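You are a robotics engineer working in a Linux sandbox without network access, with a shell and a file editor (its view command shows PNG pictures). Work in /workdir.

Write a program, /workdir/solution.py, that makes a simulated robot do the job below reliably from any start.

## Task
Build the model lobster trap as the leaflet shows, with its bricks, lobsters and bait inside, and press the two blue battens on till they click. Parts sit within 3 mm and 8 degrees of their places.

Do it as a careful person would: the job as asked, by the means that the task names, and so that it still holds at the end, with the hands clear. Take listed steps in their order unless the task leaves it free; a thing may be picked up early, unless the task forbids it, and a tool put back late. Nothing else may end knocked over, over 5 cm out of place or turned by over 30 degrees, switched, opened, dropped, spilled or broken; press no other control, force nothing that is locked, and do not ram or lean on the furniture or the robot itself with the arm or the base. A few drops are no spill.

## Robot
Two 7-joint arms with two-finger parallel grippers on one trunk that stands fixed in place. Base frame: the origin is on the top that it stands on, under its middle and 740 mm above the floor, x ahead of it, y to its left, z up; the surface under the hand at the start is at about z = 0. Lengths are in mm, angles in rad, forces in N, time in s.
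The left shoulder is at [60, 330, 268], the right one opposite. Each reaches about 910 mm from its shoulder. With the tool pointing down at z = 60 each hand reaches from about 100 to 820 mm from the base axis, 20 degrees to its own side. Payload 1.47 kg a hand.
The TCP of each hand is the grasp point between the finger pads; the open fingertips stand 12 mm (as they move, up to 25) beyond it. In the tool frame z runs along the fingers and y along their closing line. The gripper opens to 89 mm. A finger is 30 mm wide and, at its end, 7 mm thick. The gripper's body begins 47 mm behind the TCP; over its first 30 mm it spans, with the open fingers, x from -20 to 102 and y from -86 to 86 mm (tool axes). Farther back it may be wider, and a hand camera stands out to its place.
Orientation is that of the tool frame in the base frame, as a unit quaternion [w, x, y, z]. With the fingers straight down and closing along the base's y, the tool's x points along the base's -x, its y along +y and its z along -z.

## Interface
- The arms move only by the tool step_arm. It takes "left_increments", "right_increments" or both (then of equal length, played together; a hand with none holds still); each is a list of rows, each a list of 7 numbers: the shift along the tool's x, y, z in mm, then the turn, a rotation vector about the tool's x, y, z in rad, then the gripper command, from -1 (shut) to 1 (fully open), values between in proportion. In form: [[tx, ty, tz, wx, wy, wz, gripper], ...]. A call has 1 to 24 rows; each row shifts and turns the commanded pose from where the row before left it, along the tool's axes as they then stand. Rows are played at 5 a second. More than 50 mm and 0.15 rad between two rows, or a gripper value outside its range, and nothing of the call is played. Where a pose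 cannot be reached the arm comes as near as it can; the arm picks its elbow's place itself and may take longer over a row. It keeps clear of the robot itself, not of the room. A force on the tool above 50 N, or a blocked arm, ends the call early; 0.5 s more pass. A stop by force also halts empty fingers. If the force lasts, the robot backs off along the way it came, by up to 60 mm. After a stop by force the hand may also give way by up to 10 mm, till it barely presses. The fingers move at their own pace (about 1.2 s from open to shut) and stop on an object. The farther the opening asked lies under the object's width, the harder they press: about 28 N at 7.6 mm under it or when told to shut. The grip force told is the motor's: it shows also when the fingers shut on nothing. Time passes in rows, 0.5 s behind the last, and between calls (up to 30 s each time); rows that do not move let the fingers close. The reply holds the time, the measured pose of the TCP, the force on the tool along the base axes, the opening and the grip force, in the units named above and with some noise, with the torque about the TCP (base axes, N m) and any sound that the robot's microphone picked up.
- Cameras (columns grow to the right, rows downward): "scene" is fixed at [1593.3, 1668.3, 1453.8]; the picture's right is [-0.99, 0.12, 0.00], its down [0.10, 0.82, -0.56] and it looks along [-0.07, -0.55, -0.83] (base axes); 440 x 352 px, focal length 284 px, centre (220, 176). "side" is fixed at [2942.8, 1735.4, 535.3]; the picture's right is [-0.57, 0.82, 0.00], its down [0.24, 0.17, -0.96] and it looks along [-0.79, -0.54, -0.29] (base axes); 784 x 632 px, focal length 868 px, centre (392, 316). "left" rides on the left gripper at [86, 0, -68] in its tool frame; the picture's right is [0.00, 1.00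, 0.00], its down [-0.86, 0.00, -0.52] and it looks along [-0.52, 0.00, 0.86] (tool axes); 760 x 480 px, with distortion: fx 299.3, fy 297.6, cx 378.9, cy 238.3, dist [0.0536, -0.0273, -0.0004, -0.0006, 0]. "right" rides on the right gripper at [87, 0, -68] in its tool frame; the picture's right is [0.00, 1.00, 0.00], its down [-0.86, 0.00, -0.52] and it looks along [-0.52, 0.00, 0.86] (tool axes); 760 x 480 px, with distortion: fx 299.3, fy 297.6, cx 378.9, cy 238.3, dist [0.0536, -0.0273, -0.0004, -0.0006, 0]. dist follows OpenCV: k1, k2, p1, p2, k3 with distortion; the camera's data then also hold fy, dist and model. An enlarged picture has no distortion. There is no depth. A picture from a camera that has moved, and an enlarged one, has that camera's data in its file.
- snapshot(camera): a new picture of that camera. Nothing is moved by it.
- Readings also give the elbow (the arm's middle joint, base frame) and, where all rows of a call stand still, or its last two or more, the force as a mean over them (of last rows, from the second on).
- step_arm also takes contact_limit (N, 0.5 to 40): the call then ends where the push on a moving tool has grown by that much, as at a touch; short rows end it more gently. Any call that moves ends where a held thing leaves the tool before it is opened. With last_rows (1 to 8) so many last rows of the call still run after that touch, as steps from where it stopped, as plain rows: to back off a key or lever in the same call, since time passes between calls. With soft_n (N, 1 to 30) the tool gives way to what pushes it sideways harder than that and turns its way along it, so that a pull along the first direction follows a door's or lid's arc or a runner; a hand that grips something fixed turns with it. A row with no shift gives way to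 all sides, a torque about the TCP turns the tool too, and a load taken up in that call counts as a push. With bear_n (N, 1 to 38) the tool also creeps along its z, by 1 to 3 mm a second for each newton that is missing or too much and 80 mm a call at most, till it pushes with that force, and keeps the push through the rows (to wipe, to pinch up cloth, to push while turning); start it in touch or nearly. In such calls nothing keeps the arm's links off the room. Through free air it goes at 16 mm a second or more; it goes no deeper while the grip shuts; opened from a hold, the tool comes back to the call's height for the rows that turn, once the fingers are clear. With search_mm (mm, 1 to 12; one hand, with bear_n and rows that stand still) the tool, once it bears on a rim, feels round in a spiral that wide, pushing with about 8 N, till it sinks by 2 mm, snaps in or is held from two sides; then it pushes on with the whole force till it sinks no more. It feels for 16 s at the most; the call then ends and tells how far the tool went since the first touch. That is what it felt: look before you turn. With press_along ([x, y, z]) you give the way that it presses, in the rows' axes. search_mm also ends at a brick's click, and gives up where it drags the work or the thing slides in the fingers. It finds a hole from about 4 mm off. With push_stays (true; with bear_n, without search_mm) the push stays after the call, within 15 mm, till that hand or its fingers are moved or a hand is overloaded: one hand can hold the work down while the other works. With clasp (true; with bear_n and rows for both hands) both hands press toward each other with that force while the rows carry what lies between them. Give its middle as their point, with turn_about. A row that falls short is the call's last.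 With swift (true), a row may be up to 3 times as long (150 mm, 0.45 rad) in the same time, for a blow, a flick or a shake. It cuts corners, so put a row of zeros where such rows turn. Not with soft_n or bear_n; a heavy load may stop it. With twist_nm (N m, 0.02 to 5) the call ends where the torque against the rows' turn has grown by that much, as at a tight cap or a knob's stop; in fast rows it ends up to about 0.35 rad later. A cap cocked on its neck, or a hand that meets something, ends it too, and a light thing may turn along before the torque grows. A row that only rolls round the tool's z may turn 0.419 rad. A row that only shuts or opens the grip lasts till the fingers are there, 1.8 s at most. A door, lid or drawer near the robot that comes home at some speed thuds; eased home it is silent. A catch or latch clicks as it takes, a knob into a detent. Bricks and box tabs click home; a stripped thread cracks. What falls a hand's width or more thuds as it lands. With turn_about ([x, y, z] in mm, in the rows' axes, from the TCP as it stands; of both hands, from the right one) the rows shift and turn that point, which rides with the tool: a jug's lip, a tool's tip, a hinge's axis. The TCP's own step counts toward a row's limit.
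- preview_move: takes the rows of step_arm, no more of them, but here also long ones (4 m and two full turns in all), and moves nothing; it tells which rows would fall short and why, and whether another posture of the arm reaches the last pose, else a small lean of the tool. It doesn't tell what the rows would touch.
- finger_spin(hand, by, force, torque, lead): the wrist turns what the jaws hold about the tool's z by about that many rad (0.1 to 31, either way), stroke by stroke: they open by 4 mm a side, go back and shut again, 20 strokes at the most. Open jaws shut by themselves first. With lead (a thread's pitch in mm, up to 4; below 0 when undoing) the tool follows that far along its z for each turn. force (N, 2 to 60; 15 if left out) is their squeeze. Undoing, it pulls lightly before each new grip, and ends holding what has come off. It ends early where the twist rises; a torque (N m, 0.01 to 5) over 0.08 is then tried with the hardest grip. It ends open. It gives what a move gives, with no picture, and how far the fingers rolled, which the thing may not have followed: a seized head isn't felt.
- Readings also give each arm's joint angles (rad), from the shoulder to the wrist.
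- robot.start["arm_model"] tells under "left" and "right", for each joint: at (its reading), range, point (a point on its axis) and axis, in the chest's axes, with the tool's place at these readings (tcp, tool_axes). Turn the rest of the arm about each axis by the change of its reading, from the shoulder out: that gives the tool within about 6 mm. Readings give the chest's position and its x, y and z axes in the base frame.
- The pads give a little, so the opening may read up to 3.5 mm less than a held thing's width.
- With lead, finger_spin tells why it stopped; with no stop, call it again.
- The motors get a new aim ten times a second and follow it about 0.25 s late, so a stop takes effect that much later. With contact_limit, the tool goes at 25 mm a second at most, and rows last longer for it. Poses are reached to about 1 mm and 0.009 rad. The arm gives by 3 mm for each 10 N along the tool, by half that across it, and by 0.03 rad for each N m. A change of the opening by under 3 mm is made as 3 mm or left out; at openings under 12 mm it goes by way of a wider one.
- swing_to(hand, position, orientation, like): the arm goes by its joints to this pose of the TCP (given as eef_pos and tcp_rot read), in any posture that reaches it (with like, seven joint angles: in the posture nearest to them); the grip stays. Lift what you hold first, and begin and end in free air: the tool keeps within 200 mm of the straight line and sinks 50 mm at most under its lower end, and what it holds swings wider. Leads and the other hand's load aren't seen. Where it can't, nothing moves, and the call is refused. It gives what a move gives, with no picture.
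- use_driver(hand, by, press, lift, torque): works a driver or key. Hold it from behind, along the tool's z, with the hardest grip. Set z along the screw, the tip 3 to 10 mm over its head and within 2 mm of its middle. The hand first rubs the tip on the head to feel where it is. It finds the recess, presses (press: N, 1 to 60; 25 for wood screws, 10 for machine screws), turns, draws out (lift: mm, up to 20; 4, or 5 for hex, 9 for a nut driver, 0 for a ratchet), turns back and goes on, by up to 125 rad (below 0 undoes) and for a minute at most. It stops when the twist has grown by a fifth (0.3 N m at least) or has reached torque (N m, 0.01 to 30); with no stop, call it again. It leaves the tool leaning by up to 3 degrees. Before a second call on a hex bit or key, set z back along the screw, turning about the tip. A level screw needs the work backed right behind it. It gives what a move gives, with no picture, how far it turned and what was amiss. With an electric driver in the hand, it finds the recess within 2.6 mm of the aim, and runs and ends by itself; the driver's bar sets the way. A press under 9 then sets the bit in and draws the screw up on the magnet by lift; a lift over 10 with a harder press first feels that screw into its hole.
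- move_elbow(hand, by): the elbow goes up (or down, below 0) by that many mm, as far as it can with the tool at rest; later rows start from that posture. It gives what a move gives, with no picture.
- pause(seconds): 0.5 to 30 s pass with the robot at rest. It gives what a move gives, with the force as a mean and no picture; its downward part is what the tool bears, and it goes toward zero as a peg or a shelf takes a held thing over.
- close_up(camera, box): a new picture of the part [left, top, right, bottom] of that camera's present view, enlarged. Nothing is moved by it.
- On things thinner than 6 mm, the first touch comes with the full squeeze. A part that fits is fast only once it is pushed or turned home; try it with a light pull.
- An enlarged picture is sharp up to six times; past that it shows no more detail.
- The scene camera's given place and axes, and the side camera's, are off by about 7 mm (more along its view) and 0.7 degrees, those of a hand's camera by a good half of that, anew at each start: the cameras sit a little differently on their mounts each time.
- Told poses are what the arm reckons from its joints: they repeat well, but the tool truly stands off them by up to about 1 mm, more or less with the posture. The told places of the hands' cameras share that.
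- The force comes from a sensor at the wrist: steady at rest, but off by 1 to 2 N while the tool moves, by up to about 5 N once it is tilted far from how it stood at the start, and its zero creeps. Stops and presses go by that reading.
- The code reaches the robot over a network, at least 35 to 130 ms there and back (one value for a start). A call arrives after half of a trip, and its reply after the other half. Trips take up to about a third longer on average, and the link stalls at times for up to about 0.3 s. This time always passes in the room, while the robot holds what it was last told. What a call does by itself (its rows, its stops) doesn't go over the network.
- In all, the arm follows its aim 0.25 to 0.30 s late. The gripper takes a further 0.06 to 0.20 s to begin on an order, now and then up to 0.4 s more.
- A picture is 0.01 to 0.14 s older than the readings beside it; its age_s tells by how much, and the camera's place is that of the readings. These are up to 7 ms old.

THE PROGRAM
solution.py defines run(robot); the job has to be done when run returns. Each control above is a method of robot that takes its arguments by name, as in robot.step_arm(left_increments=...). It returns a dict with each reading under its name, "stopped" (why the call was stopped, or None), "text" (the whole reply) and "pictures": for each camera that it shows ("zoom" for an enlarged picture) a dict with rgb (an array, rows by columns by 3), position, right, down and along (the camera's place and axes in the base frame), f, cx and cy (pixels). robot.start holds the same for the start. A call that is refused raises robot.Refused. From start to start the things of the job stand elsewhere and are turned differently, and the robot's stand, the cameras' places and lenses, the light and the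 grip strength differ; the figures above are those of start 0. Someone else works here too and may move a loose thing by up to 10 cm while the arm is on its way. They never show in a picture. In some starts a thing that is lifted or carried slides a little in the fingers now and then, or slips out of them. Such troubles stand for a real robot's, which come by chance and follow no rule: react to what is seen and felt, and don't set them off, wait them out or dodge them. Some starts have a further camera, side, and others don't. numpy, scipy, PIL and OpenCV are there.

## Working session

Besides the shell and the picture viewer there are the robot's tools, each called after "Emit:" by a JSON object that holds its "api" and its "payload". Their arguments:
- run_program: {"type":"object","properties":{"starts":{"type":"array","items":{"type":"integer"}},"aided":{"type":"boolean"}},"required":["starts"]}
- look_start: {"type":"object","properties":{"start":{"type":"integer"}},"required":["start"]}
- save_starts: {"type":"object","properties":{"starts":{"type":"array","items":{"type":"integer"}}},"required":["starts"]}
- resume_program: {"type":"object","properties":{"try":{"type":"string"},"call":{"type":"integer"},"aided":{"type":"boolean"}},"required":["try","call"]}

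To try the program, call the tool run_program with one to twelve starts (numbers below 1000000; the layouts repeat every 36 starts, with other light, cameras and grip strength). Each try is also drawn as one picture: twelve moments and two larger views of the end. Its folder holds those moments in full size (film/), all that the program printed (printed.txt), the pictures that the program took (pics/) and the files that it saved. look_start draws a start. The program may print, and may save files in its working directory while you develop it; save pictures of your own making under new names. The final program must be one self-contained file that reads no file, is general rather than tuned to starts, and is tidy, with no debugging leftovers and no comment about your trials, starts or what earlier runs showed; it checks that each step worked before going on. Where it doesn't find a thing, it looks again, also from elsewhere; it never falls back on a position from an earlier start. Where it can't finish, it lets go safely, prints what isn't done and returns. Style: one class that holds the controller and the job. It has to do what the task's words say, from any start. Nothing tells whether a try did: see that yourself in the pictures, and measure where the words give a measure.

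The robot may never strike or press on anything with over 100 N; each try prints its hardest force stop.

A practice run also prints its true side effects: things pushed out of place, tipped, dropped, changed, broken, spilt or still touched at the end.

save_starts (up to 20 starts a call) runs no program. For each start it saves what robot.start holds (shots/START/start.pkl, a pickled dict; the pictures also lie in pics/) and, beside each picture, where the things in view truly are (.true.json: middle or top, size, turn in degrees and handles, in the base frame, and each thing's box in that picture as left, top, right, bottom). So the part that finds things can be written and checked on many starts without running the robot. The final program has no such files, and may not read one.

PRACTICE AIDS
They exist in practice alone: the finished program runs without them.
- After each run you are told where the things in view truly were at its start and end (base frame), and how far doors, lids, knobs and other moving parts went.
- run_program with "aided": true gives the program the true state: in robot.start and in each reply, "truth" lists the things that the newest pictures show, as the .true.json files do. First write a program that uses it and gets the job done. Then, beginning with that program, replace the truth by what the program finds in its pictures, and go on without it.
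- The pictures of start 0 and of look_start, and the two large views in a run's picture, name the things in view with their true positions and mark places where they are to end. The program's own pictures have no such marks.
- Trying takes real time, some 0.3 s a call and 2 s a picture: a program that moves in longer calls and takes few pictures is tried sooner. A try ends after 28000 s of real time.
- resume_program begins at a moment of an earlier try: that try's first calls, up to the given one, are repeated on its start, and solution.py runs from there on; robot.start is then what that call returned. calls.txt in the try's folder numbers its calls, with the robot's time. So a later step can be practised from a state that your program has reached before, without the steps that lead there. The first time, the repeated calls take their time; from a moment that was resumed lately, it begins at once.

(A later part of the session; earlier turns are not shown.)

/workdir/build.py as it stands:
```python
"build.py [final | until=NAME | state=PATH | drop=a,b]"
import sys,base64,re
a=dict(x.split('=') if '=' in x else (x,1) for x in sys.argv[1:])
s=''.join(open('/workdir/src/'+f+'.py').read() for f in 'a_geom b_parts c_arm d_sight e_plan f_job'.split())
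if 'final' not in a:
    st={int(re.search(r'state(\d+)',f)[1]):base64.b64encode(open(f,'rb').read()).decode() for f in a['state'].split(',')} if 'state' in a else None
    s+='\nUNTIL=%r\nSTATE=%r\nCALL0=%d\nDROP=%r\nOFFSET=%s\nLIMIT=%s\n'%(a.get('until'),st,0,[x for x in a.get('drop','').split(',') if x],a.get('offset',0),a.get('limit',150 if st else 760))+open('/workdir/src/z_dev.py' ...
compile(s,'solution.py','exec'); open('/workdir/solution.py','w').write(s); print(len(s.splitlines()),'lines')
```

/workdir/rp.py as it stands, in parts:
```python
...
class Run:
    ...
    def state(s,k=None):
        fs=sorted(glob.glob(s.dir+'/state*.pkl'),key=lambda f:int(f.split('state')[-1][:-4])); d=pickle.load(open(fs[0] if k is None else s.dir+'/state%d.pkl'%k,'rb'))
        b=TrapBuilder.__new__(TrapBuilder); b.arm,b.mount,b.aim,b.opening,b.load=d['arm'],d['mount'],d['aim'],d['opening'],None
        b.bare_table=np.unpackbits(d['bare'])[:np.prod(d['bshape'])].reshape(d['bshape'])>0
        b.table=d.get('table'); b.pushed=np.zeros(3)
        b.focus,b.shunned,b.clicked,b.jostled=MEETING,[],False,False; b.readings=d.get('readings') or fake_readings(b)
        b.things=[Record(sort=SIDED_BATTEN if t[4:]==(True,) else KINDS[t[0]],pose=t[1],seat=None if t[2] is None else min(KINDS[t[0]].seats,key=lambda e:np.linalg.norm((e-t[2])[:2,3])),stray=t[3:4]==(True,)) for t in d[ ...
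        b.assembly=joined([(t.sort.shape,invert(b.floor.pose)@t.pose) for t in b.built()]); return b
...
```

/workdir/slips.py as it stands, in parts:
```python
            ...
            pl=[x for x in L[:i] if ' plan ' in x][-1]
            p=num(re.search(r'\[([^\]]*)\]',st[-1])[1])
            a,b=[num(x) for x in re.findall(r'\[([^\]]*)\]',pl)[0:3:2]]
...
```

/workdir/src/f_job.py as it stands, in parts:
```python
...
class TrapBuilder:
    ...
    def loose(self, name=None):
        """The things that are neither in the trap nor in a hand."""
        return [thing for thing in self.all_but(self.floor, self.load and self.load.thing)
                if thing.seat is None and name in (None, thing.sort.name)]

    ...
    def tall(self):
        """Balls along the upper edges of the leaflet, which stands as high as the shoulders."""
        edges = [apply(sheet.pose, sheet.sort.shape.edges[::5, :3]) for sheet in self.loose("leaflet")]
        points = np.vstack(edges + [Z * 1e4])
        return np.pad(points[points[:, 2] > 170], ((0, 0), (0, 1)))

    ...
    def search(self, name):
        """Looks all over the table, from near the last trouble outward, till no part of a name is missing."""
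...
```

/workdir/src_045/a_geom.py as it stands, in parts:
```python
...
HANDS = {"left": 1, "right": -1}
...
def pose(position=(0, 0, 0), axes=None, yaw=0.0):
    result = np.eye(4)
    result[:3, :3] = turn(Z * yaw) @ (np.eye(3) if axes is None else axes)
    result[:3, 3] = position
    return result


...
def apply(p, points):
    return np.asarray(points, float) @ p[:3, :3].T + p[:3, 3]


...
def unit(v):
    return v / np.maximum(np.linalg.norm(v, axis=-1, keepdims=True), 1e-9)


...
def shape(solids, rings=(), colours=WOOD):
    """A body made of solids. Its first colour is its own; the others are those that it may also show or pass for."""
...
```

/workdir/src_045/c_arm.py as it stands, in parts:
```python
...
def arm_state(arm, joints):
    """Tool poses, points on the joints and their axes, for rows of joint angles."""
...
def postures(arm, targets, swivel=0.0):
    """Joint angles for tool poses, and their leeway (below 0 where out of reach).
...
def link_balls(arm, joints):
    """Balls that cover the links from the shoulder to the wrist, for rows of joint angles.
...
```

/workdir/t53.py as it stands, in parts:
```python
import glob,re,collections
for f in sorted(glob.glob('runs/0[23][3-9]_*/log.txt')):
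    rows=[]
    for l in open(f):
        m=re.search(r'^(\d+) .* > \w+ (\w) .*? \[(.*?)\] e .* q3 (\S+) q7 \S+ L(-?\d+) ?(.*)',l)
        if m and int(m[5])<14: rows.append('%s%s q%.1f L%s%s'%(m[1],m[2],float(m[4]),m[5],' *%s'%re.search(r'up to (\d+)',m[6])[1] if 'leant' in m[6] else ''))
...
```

```bash
cd /workdir && sed -n 134,150p src/f_job.py; sed -n 163,424p src/f_job.py
```

```text
    def loose(self, name=None):
        """The things that are neither in the trap nor in a hand."""
        return [thing for thing in self.all_but(self.floor, self.load and self.load.thing)
                if thing.seat is None and name in (None, thing.sort.name)]

    def fitted(self):
        return [thing for thing in self.things if thing.seat is not None]

    def built(self):
        """The wooden parts of the trap as far as it stands."""
        return [self.floor] + [thing for thing in self.fitted() if thing.sort.shape.colours == WOOD]

    def open_seats(self):
        """The sorts and seats of the parts that aren't fitted, in the leaflet's order."""
        return [(KINDS[name], seat) for name in PARTS for seat in KINDS[name].seats
                if all(thing.seat is not seat for thing in self.things)]

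    def set_seat(self, thing, seat):
        """Notes that a part is fitted into a seat, or into none any more."""
        thing.seat = seat
        self.move_floor(self.floor.pose)
        self.assembly = joined([(each.sort.shape, invert(self.floor.pose) @ each.pose) for each in self.built()])

    # ------------------------------------------------------------ moving the arms

    def send(self, hand, rows, **options):
        """Plays twists as rows and tells whether all of them ran."""
        rows = [[*map(float, row), 2 * self.opening[hand] / OPEN - 1] for row in rows]
        for first in range(0, len(rows), 24):
            if self.call("step_arm", **{hand + "_increments": rows[first:first + 24]}, **options)["stopped"]:
                self.aim[hand] = self.tool(hand)
                return False
        return True

    def play(self, hand, path, **options):
        """Moves through a list of poses, one a row, and tells whether the last one was reached."""
        start, self.aim[hand] = self.aim[hand], path[-1]
        return self.send(hand, [twist_between(a, b) for a, b in zip([start] + path, path)], **options)

    def feel_to(self, hand, target, step=5.0, force=8):
        """Moves slowly from where the tool truly is to a pose, and tells whether nothing was touched on the way."""
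        self.aim[hand] = self.tool(hand)
        return self.play(hand, glide(self.aim[hand], target, step), contact_limit=force)

    def set_fingers(self, hand, opening):
        self.opening[hand] = opening
        self.send(hand, np.zeros((1, 6)))

    def outline(self, hand):
        """Points on the hand and on what it carries, in the tool's axes."""
        points = [thinned(part, 250) for part in hand_points(self.gap(hand), self.gap(hand))]
        if self.carries(hand):
            form = self.load.thing.sort.shape
            points.append(apply(self.load.pose, np.vstack([form.corners, thinned(form.edges[:, :3], 150)])))
        return np.vstack(points)

    def lifted(self, hand, tool, level=CRUISE):
        """A tool pose, raised till all of the hand and its load is above a level."""
        return shifted(tool, Z * max(0, level - apply(tool, self.outline(hand))[:, 2].min()))

    def balls(self, hand, joints):
        """Balls that cover an arm with its hand and load, for rows of joint angles."""
        own = HAND_BALLS
        if self.carries(hand):
            corners = corners_of(Record(sort=self.load.thing.sort, pose=self.load.pose))
            own = np.vstack([own, np.c_[corners, np.full(len(corners), 20)]])
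        arm = self.arm[hand]
        return np.concatenate([link_balls(arm, joints), moved_balls(arm_state(arm, joints)[0], own)], 1)

    def tall(self):
        """Balls along the upper edges of the leaflet, which stands as high as the shoulders."""
        edges = [apply(sheet.pose, sheet.sort.shape.edges[::5, :3]) for sheet in self.loose("leaflet")]
        points = np.vstack(edges + [Z * 1e4])
        return np.pad(points[points[:, 2] > 170], ((0, 0), (0, 1)))

    def surroundings(self):
        """Height maps that keep the hands, and the arms' links, off everything that stands round them."""
        bodies = self.bodies()
        return relief(bodies + [(TRUNK, pose())], (400, 0), 900, 10, 18), relief(bodies, (400, 0), 900, 15, 62)

    def margins(self, hand, tools, joints, grounds, others):
        """For poses of an arm: how far it stays above the things, off the other arm's balls and off the leaflet."""
        points, balls = self.outline(hand), self.balls(hand, joints)
        links = balls[:, 6:19, :3] - Z * balls[:, 6:19, 3:]
        above = headroom(grounds[0], np.array([apply(tool, points) for tool in tools]))
        above = np.minimum(above, headroom(grounds[1], links) + 15)
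        return above, ball_gap(balls, others), link_gap(self.arm[hand], joints, self.tall())

    def route(self, hand, target, low, spacing, berth):
        """A path to a pose above the things that the arm can follow freely, or None. It keeps a spacing from the
        other arm, and ends so that the arm can go on down to a low pose a berth away from the leaflet."""
        arm, start, grounds = self.arm[hand], self.aim[hand], self.surroundings()
        others = self.balls(other(hand), self.joints(other(hand))[None])[0]
        _, (spaced,), (offset,) = self.margins(hand, [start], self.joints(hand)[None], grounds, others)
        least = min(0.1, leeway(arm, self.joints(hand)) - 0.01)
        for level, winding in product((CRUISE, 210, 310), (0, 1, -1)):
            up, over = self.lifted(hand, start, level), self.lifted(hand, target, level)
            rise, across = glide(start, up, 25) + [up], glide(up, over, 42, winding) + [over]
            path = rise + across + glide(over, target, 25) + [target]
            joints = None if cuts_in(arm, path) else follow(arm, self.joints(hand), path + glide(target, low, 50))
            if joints is None or link_gap(arm, joints[len(path) - 1:], self.tall()).min() < berth:
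                continue
            joints = joints[:len(path)]
            if leeway(arm, joints).min() < least or abs(joints[-1, 2]) > MOST_SWIVEL:
                continue
            clear, apart, off = self.margins(hand, path, joints, grounds, others)
            if clear[len(rise):].min() > 12 and apart.min() > min(spacing, spaced - 2) \
                    and off.min() > min(0.6 * berth, offset - 1, berth) and sag(arm, joints[-1]) < MOST_SAG:
                return path
        return None

    def swing(self, hand, target, swivel=0.0):
        """Goes high up and then to a pose by the joints, into a new posture. The arm is drawn in where it would be
        stretched, and while it passes the leaflet."""
        high = drawn_in(self.arm[hand], self.lifted(hand, self.aim[hand], SWING_LEVEL), 570)
        if path := self.route(hand, high, high, 0, 0):
            self.play(hand, path)
        self.rise(hand, SWING_LEVEL)
        arm, joints, stops = self.arm[hand], self.joints(hand), [(target, swivel)]
        way = np.linspace(joints, postures(arm, target[None], swivel)[0][0], 12)[1:-1]
        if link_gap(arm, way, self.tall()).min() < 18:
            stops[:0] = (drawn_in(arm, self.aim[hand], 430), joints[2]), (drawn_in(arm, target, 430), swivel)
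        for tool, roll in stops:
            x, y, z, w = Rotation.from_matrix(tool[:3, :3]).as_quat().tolist()
            reply = self.call("swing_to", hand=hand, position=tool[:3, 3].tolist(), orientation=[w, x, y, z],
                              like=postures(arm, tool[None], roll)[0][0].tolist())
            self.aim[hand] = self.tool(hand) if reply["stopped"] else tool
            if reply["stopped"]:
                raise Setback(reply["stopped"])

    def crowds(self, hand, path):
        """Whether a path takes an arm up to the other one."""
        joints = follow(self.arm[hand], self.joints(hand), path)
        others = self.balls(other(hand), self.joints(other(hand))[None])[0]
        gaps = ball_gap(moved_balls(path, HAND_BALLS) if joints is None else self.balls(hand, joints), others)
        return gaps.min() < min(gaps[0] - 8, 0)

    def rise(self, hand, level=CRUISE):
        """Lifts the hand straight up, slowly at first, to a level and clear of what stands round it.
        An arm that is above it makes way; if it can't, the hand feels its way."""
        level = max(level, relief(self.bodies(), self.aim[hand][:3, 3], 45, 5, 5).heights.max() + 15)
        top = self.lifted(hand, self.aim[hand], level)
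        heights = np.cumsum(np.minimum(3 * 1.3 ** np.arange(30), 25))
        path = [shifted(self.aim[hand], Z * z) for z in heights[heights < top[2, 3] - self.aim[hand][2, 3]]]
        path += [top, top]
        if self.crowds(hand, path) and self.aim[other(hand)][2, 3] > path[0][2, 3] and not self.carries(other(hand)):
            with suppress(NoWay):
                self.park(other(hand), False)
        if not self.play(hand, path, **({"contact_limit": 8} if self.crowds(hand, path) else {})):
            raise Setback("the hand was stopped while it rose")
        self.aim[hand] = self.tool(hand)

    def retreat(self, hand):
        """Draws an empty hand away from what lies between its fingers."""
        passing = self.load and np.linalg.norm((self.aim[hand] - self.aim[other(hand)])[:3, 3]) < 150
        if passing or abs(self.aim[hand][2, 1]) > 0.1:
            self.feel_to(hand, backed(self.aim[hand], 100))
        self.rise(hand)

    def raise_elbow(self, hand):
        """Brings the elbow back on top, unless that takes the arm close to the leaflet."""
        arm, joints = self.arm[hand], self.joints(hand)
        way = np.linspace(joints, postures(arm, self.aim[hand][None])[0][0], 4)
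        gaps, low = link_gap(arm, way, self.tall()), sag(arm, joints)
        worthwhile = (2 if gaps[0] < 45 else 6) < low < MOST_SAG and abs(joints[2]) < MOST_SWIVEL
        if worthwhile and gaps[1:].min() > min(gaps[0], 20):
            self.call("move_elbow", hand=hand, by=float(low + 10))

    def travel(self, hand, target, make_way=True, low=None):
        """Goes to a pose above the things. If need be the other arm makes way, and this one takes a new posture."""
        low = target if low is None else low
        joints, _, gaps = clear_postures(self.arm[hand], np.array([target, low]), self.tall())
        spacing, berth, swivel = 20, np.clip(0.8 * gaps.min() - 3, -2, 20), max(joints[:, 2], key=abs)
        path = self.route(hand, target, low, spacing, berth)
        if path is None and make_way and not self.carries(other(hand)):
            shoulder = self.arm[other(hand)].points[0]
            crowded = min(np.linalg.norm((end[:3, 3] - shoulder)[:2]) for end in (self.aim[hand], target)) < 290
            with suppress(NoWay):
                self.park(other(hand), False, crowded)
            spacing = 0 if crowded else spacing
            path = self.route(hand, target, low, spacing, berth)
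        if path is None:
            high = self.lifted(hand, target, SWING_LEVEL)
            stops = np.array([drawn_in(self.arm[hand], high, radius) for radius in (570, 490, 410)])
            self.swing(hand, stops[np.argmax(postures(self.arm[hand], stops, swivel)[1] > 0)], swivel)
            path = self.route(hand, target, low, spacing, np.clip(berth - 6, -2, 4))
        if path is None or not self.play(hand, path) or np.linalg.norm((self.tool(hand) - target)[:3, 3]) > 15:
            self.aim[hand] = self.tool(hand)
            raise NoWay("there is no free way for the arm")
        self.raise_elbow(hand)

    def hover(self, hand, low, standoff=0):
        """Goes to a pose clear above the things, from which the hand can come down to a low one."""
        tool = self.lifted(hand, backed(low, standoff))
        lack = 15 - headroom(self.surroundings()[0], apply(tool, self.outline(hand)))
        self.travel(hand, shifted(tool, Z * max(lack, 0)), low=low)

    @contextmanager
    def trying(self, tool):
        """Shuns a tool pose from now on if what is done there fails."""
        try:
            yield
        except Setback:
            self.shunned.append(tool)
            raise

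    def park(self, hand, make_way=True, far=False):
        """Takes a hand out of the way; far, the whole arm leans aside and leaves room round its shoulder."""
        place = np.multiply((-20, 790, 490) if far else (380, 520, 380), (1, HANDS[hand], 1))
        options = np.array([pose(place, DOWN, yaw) for yaw in np.arange(12) * np.pi / 6])
        joints, room = postures(self.arm[hand], options)
        target = options[np.argmin(np.abs(joints[:, 6] - self.joints(hand)[6]) + 100 * (room < 0.3))]
        if far:
            self.swing(hand, target)
        else:
            self.travel(hand, target, make_way)

    # ------------------------------------------------------------ looking

    def look(self, hand, points=None):
        """A view from a hand's camera, enlarged to hold the points."""
        lens = self.lens[hand]
        size = np.array(lens["rgb"].shape[1::-1])
        low, high = np.zeros(2), size
        if points is not None:
            local = apply(invert(self.tool(hand) @ CAMERA), points)
            pixels = np.clip(local[:, :2] / np.maximum(local[:, 2:], 1) * lens["f"] + (lens["cx"], lens["cy"]), 0, size)
            half = size / 2 * np.clip(((np.ptp(pixels, axis=0) + 30) / size).max(), 0.2, 1)
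            centre = np.clip((pixels.min(0) + pixels.max(0)) / 2, half, size - half)
            low, high = centre - half, centre + half
        bounds = [int(round(value)) for value in (*low, *high)]
        picture = self.call("close_up", camera=hand, box=bounds)["pictures"]["zoom"]
        blockers = [(hand_shape(self.gap(each)), self.tool(each), 1.5) for each in HANDS]
        view = view_of(picture, blockers + [(CAMERA_SHAPE, self.tool(other(hand)), 3)])
        view.hand, view.pose, view.cast = hand, twisted(view.told, self.mount[hand]), self.cast[hand]
        return view

    def viewpoints(self, hand, point, distances, elevations, others):
        """The poses from which a hand's camera can look at a point, with the arm's joint angles and leeway there."""
        tools = np.array([looking(point, distance, heading, np.radians(elevation), 0.1) for distance in distances
                          for elevation in elevations for heading in np.arange(18) * np.pi / 9])
        joints, room = postures(self.arm[hand], tools)
        clear, apart, off = self.margins(hand, tools, joints, self.surroundings(), others)
        good = (room > 0.25) & (clear > 25) & (apart > 35) & (off > 15)
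        return tools[good], joints[good], room[good]

    def inspect(self, point, radius, count=3, hands=None):
        """Views of a spot from several sides, taken by the hand that gets round it best."""
        others = self.balls(self.load.hand, self.joints(self.load.hand)[None])[0] if self.load else np.zeros((1, 4))
        for farther, elevation in ((1, 62), (1.3, 50), (1.6, 72)):
            options = {hand: self.viewpoints(hand, point, [farther * max(280, 1.8 * radius)], [elevation], others)
                       for hand in hands or HANDS if not self.carries(hand)}
            hand = max(options, key=lambda each: len(options[each][0]) + np.tanh(HANDS[each] * point[1] / 200) * 4)
            tools, joints, _ = options[hand]
            if len(tools) > 2:
                break
        order = np.argsort(joints[:, 6] * (1 if self.joints(hand)[6] < 0 else -1))
        self.opening[hand], views = OPEN, []
        for k in sorted({int((n + 0.5) * len(order) / count) for n in range(count)}) if len(order) else ():
            with suppress(NoWay):
                self.travel(hand, tools[order[k]])
                views.append(self.look(hand, point + circle(radius, 12)))
        return views

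    def overview(self):
        """Views of the whole table from high above."""
        views = []
        for hand in HANDS:
            self.opening[hand] = OPEN
            self.rise(hand, 360)
        tours = {hand: [looking(np.array([500, side * 270, 0]), 520, np.radians(-side * heading), np.radians(70), 0.1)
                        for heading in (35, 120, 210, 300)] for hand, side in HANDS.items()}
        for hand in sorted(HANDS, key=lambda each: -HANDS[each] * self.aim[each][1, 3]):
            self.swing(hand, tours[hand][0])
        for hand in HANDS:
            for tool in tours[hand]:
                self.travel(hand, tool)
                views.append(self.look(hand))
            self.cast[hand][:] = colour_cast(views[-len(tours[hand]):])
```

```bash
cd /workdir && grep -l "leant" *.py; ls runs/045_start339 | grep -v "truth\|state" ; sed -n 123,125p runs/045_start339/calls.txt | cut -c1-300; sed -n 70,130p src/z_dev.py | cut -c1-260
```

```text
t30.py
t53.py
calls.txt
film
film.png
fits.pkl
log.txt
pics
printed.txt
solution.py
123 292.6 s step_arm
124 295.0 s step_arm
125 295.1 s close_up
            _log('>', control[:4], h[0], len(a.get(h + '_increments', ())), a.get('contact_limit', a.get('by', '')), np.array(r[h + '_eef_pos']), 'e', twist_between(self.aim[h], self.tool(h))[:3].round(1), 'F', np.array(r[h + '_ft_force']), 'g', r[h + '_finger
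    def calibrate(self, views):
        _S.quiet += 1
        try: super().calibrate(views)
        finally: _S.quiet -= 1
        _log('mount', *[m * (1, 1, 1, 1e3, 1e3, 1e3) for m in self.mount.values()], middle_of(self.floor), *self.cast.values())
    def choose(self, sort, goal):
        r = super().choose(sort, goal)
        if not r: _log('plan none'); return r
        thing, plans, final = r
        for p in plans: _log('plan', p.hand, round(p.cost, 2), p.width, p.opening, middle_of(thing), 'z', p.tool[:3, 2], 'to', apply(p.goal, sort.shape.middle), 'z', (p.goal @ p.hold)[:3, 2], final)
        return thing, plans, final
    def insert(self):
        if DROP and DROP[0].isdigit(): DROP[:] = np.random.default_rng(int(abs(self.floor.pose[0, 3]) * 1000)).choice(PARTS[1:], int(DROP[0]), replace=False).tolist(); _log('TO DROP', DROP)
        if self.load.thing.sort.name in DROP:
            DROP.remove(self.load.thing.sort.name); self.dropping = np.random.default_rng(int(abs(self.floor.pose[0, 3]) * 100) + len(DROP)).uniform(0.2, 0.8)
        return super().insert()
    def lower(self, goal, feel_round):
        return super().lower(shifted(goal, turn(Z * _S.calls) @ X * OFFSET * 0 + turn(Z * len(self.built())) @ X * OFFSET), feel_round)
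    def play(self, hand, path, **options):
        if self.dropping and self.carries(hand):
            k = int(self.dropping * len(path)) + 1; self.dropping = None; _log('FORCED DROP')
            super().play(hand, path[:k], **options); self.set_fingers(hand, self.load.width + 8); self.set_fingers(hand, 0)
        return super().play(hand, path, **options)
    def state(self):
        return dict(things=[(t.sort.name, t.pose, t.seat, t.stray, t.sort is SIDED_BATTEN) for t in self.things], mount=self.mount, aim=self.aim, opening=self.opening, bare=np.packbits(self.bare_table), bshape=self.bare_table.shape, table=self.table, cast=self
                    lens={h: {k: (v if k != 'rgb' else v.shape) for k, v in l.items()} for h, l in self.lens.items()}, arm=self.arm, readings={k: v for k, v in self.readings.items() if k.startswith(('left_', 'right_'))})
    def survey(self):
        if STATE is None: super().survey()
    def hindrances(self, thing, *a):
        r = super().hindrances(thing, *a)
        _log('HINDRANCES', thing.sort.name, r and [(e.sort.name, middle_of(e)) for e in r])
        return r
    def way_out(self, thing, plan):
        r = super().way_out(thing, plan)
        if r.any(): _log('WAYOUT', r)
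        return r
    def secure(self, thing, seat):
        super().secure(thing, seat); _log('DONE', thing.sort.name)
    def advance(self):
        if not self.load: _pk.dump(self.state(), open('state%d.pkl' % (_S.calls + CALL0), 'wb')); _log('STATE', _S.calls + CALL0, 'rss', _rs.getrusage(0).ru_maxrss >> 10)
        if UNTIL in [sort.name for sort, _ in self.open_seats()[:1]]: raise KeyboardInterrupt
        super().advance()
def run(robot):
    global robot_, CALL0
    robot_ = robot
    if STATE is None: b = Dev(robot)
    else:
        CALL0, s = min([(k, _pk.loads(__import__('base64').b64decode(v))) for k, v in STATE.items()], key=lambda e: sum(np.abs(np.subtract(e[1]['readings'][h + '_eef_pos'], robot.start[h + '_eef_pos'])).sum() for h in HANDS)); b = Dev.__new__(Dev)
        b.readings, b.arm, b.mount, b.aim, b.opening, b.load = dict(robot.start), s['arm'], s['mount'], s['aim'], s['opening'], None
        b.lens = {h: dict(l, rgb=np.zeros(l['rgb'], np.uint8)) for h, l in s['lens'].items()}
        b.bare_table = np.unpackbits(s['bare'])[:np.prod(s['bshape'])].reshape(s['bshape']) > 0
        b.table, b.cast, b.focus, b.shunned, b.clicked, b.jostled = s['table'], s['cast'], MEETING, [], False, False
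        b.things = [Record(sort=SIDED_BATTEN if t[4:] == (True,) else KINDS[t[0]], pose=t[1], seat=None if t[2] is None else min(KINDS[t[0]].seats, key=lambda e: np.linalg.norm((e - t[2])[:2, 3])), stray=t[3:4] == (True,)) for t in s['things']]; b.floor = next
        b.pushed = np.zeros(3); b.assembly = joined([(t.sort.shape, invert(b.floor.pose) @ t.pose) for t in b.built()])
    try: b.build()
    except KeyboardInterrupt: pass
    except Exception: _log(_tb.format_exc()); print(_tb.format_exc()[-600:])
    _log('END rss', _rs.getrusage(0).ru_maxrss >> 10)
```

```bash
cd /workdir && cat t53.py; cat > t72.py <<'E'
from rp import *
import re
# lean events with a picture taken right after: tool pose from the picture's blockers
for run,call in (('045_start339',124),('045_start340',352),('036_start275',348),('039_start275',414),('043_start316',440),('044_start325',171),('044_start325',174),('039_start309',95),('036_start284',182),('043_start315',238)):
    R=Run(run); b=R.state()
    l=next(l for l in open(R.dir+'/log.txt') if l.startswith('%d '%call) and 'leant' in l)
    hand='left' if 'the left' in l else 'right'; p=np.array(re.search(r'\[([^\]]*)\]',l)[1].split(),float); q3=float(re.search(r'q3 (\S+)',l)[1])
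    tools=[m.blockers[list(HANDS).index(hand)][1] for m in R.meta.values()]; t=min(tools,key=lambda t:np.linalg.norm(t[:3,3]-p)).copy(); d=np.linalg.norm(t[:3,3]-p); t[:3,3]=p
    j=postures(b.arm[hand],t[None],q3)[0]; B=link_balls(b.arm[hand],j)[0]; T=b.tall()
    sheet=b.loose('leaflet')[0]; S=apply(sheet.pose,sheet.sort.shape.edges[:,:3]); D=np.linalg.norm(B[:,None,:3]-S,axis=2)-B[:,3:]
    _,pts,ax=arm_state(b.arm[hand],j); k=D[:10].min(0).argmin(); up=unit(pts[0,2]-pts[0,1]); inw=-np.sign(b.arm[hand].points[0,1])*ax[0,1]; rel=S[k]-pts[0,1]
    print(run,call,hand,'d %.0f'%d,j[0],'\n   gaps',D.min(1)[:11].round(),'pt',S[k].round(),'in shoulder frame (inward,up,cross)',np.array([rel@inw,rel@up,rel@np.cross(ax[0,1],up)]).round(),'leaflet',sheet.pose[:2,3].round(),sheet.pose[:2,0])
E
python t72.py
```

```text
import glob,re,collections
for f in sorted(glob.glob('runs/0[23][3-9]_*/log.txt')):
    rows=[]
    for l in open(f):
        m=re.search(r'^(\d+) .* > \w+ (\w) .*? \[(.*?)\] e .* q3 (\S+) q7 \S+ L(-?\d+) ?(.*)',l)
        if m and int(m[5])<14: rows.append('%s%s q%.1f L%s%s'%(m[1],m[2],float(m[4]),m[5],' *%s'%re.search(r'up to (\d+)',m[6])[1] if 'leant' in m[6] else ''))
    if rows:
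        n=int(f.split('start')[1].split('/')[0]); rows.sort(key=lambda r:('*' not in r,int(re.search(r'L(-?\d+)',r)[1])))
        print(f[5:-8],n%36,len(rows),'; '.join([r for r in rows if '*' in r][:3]+[r for r in rows if '*' not in r][:4]))
045_start339 124 right d 0 [-0.26 -0.06  0.59  2.37  0.41  0.62  2.12] 
   gaps [ -1.  28.  50.  77.  61.  97. 143. 194. 248. 231. 240.] pt [ 110. -231.  268.] in shoulder frame (inward,up,cross) [108.  -2.  23.] leaflet [275. -29.] [ 1.   -0.05]
045_start340 352 right d 0 [-0.45  0.48  0.5   1.65 -0.25  1.08 -1.37] 
   gaps [  9.  27.  45.  68.  62.  92. 135. 185. 237. 220. 261.] pt [ 137. -238.  268.] in shoulder frame (inward,up,cross) [116.  14.  26.] leaflet [274. -16.] [1.   0.09]
036_start275 348 right d 0 [-1.22 -1.1   0.33  2.68  0.16  1.61  2.07] 
   gaps [ 15.  26.  25.  28.  43.  35.  52.  91. 139. 144. 164.] pt [ 168. -263.  271.] in shoulder frame (inward,up,cross) [124.  24.  -8.] leaflet [ 347. -231.] [0.73 0.68]
039_start275 414 right d 0 [-1.23 -1.1   0.34  2.68  0.16  1.61  2.06] 
   gaps [ 15.  26.  25.  28.  43.  34.  51.  89. 138. 143. 163.] pt [ 167. -263.  271.] in shoulder frame (inward,up,cross) [124.  25. -10.] leaflet [ 348. -231.] [0.74 0.68]
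043_start316 440 right d 0 [-1.49 -1.15  0.48  2.83  0.3   1.37  1.12] 
   gaps [ 38.  30.  23.  29.  43.  46.  58.  74.  91. 106. 133.] pt [ 152. -236.  270.] in shoulder frame (inward,up,cross) [ 99.  79. -33.] leaflet [295. -19.] [1.   0.07]
044_start325 171 left d 0 [-0.41  0.83  0.55  1.48 -0.48  0.98  1.77] 
   gaps [  7.  25.  41.  64.  59.  88. 130. 180. 233. 216. 262.] pt [129. 234. 268.] in shoulder frame (inward,up,cross) [115.  18.  17.] leaflet [269.  14.] [ 1.   -0.07]
044_start325 174 left d 18 [-0.4   0.86  0.53  1.48 -0.49  0.94  1.77] 
   gaps [  7.  24.  40.  63.  58.  86. 129. 178. 231. 215. 261.] pt [129. 234. 268.] in shoulder frame (inward,up,cross) [115.  20.  17.] leaflet [269.  14.] [ 1.   -0.07]
039_start309 95 right d 0 [-0.16  0.13  0.04  2.06  0.34  1.06  1.1 ] 
   gaps [ -1.  17.  40.  67.  50.  85. 133. 185. 239. 228. 257.] pt [ 116. -245.  267.] in shoulder frame (inward,up,cross) [93.  5. 42.] leaflet [283. -44.] [ 1.   -0.06]
036_start284 182 right d 118 [ 0.21  0.54  0.62  2.07 -0.5   0.67 -0.29] 
   gaps [ 39.  28.  35.  52.  60.  79. 115. 162. 213. 187. 202.] pt [ 122. -215.  270.] in shoulder frame (inward,up,cross) [100.  45.  72.] leaflet [306. -29.] [ 0.99 -0.14]
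043_start315 238 right d 12 [-0.06 -0.11 -0.43  2.4  -0.2   0.66 -1.47] 
   gaps [ 19.  36.  59.  85.  65. 102. 149. 200. 254. 247. 263.] pt [ 133. -243.  270.] in shoulder frame (inward,up,cross) [91. -5. 67.] leaflet [291. -39.] [ 1.   -0.01]
```

```bash
cd /workdir && python build.py && awk 'length>120' src/[a-f]_*.py; rm -rf src_046; cp -r src src_046
```

```text
2763 lines
```

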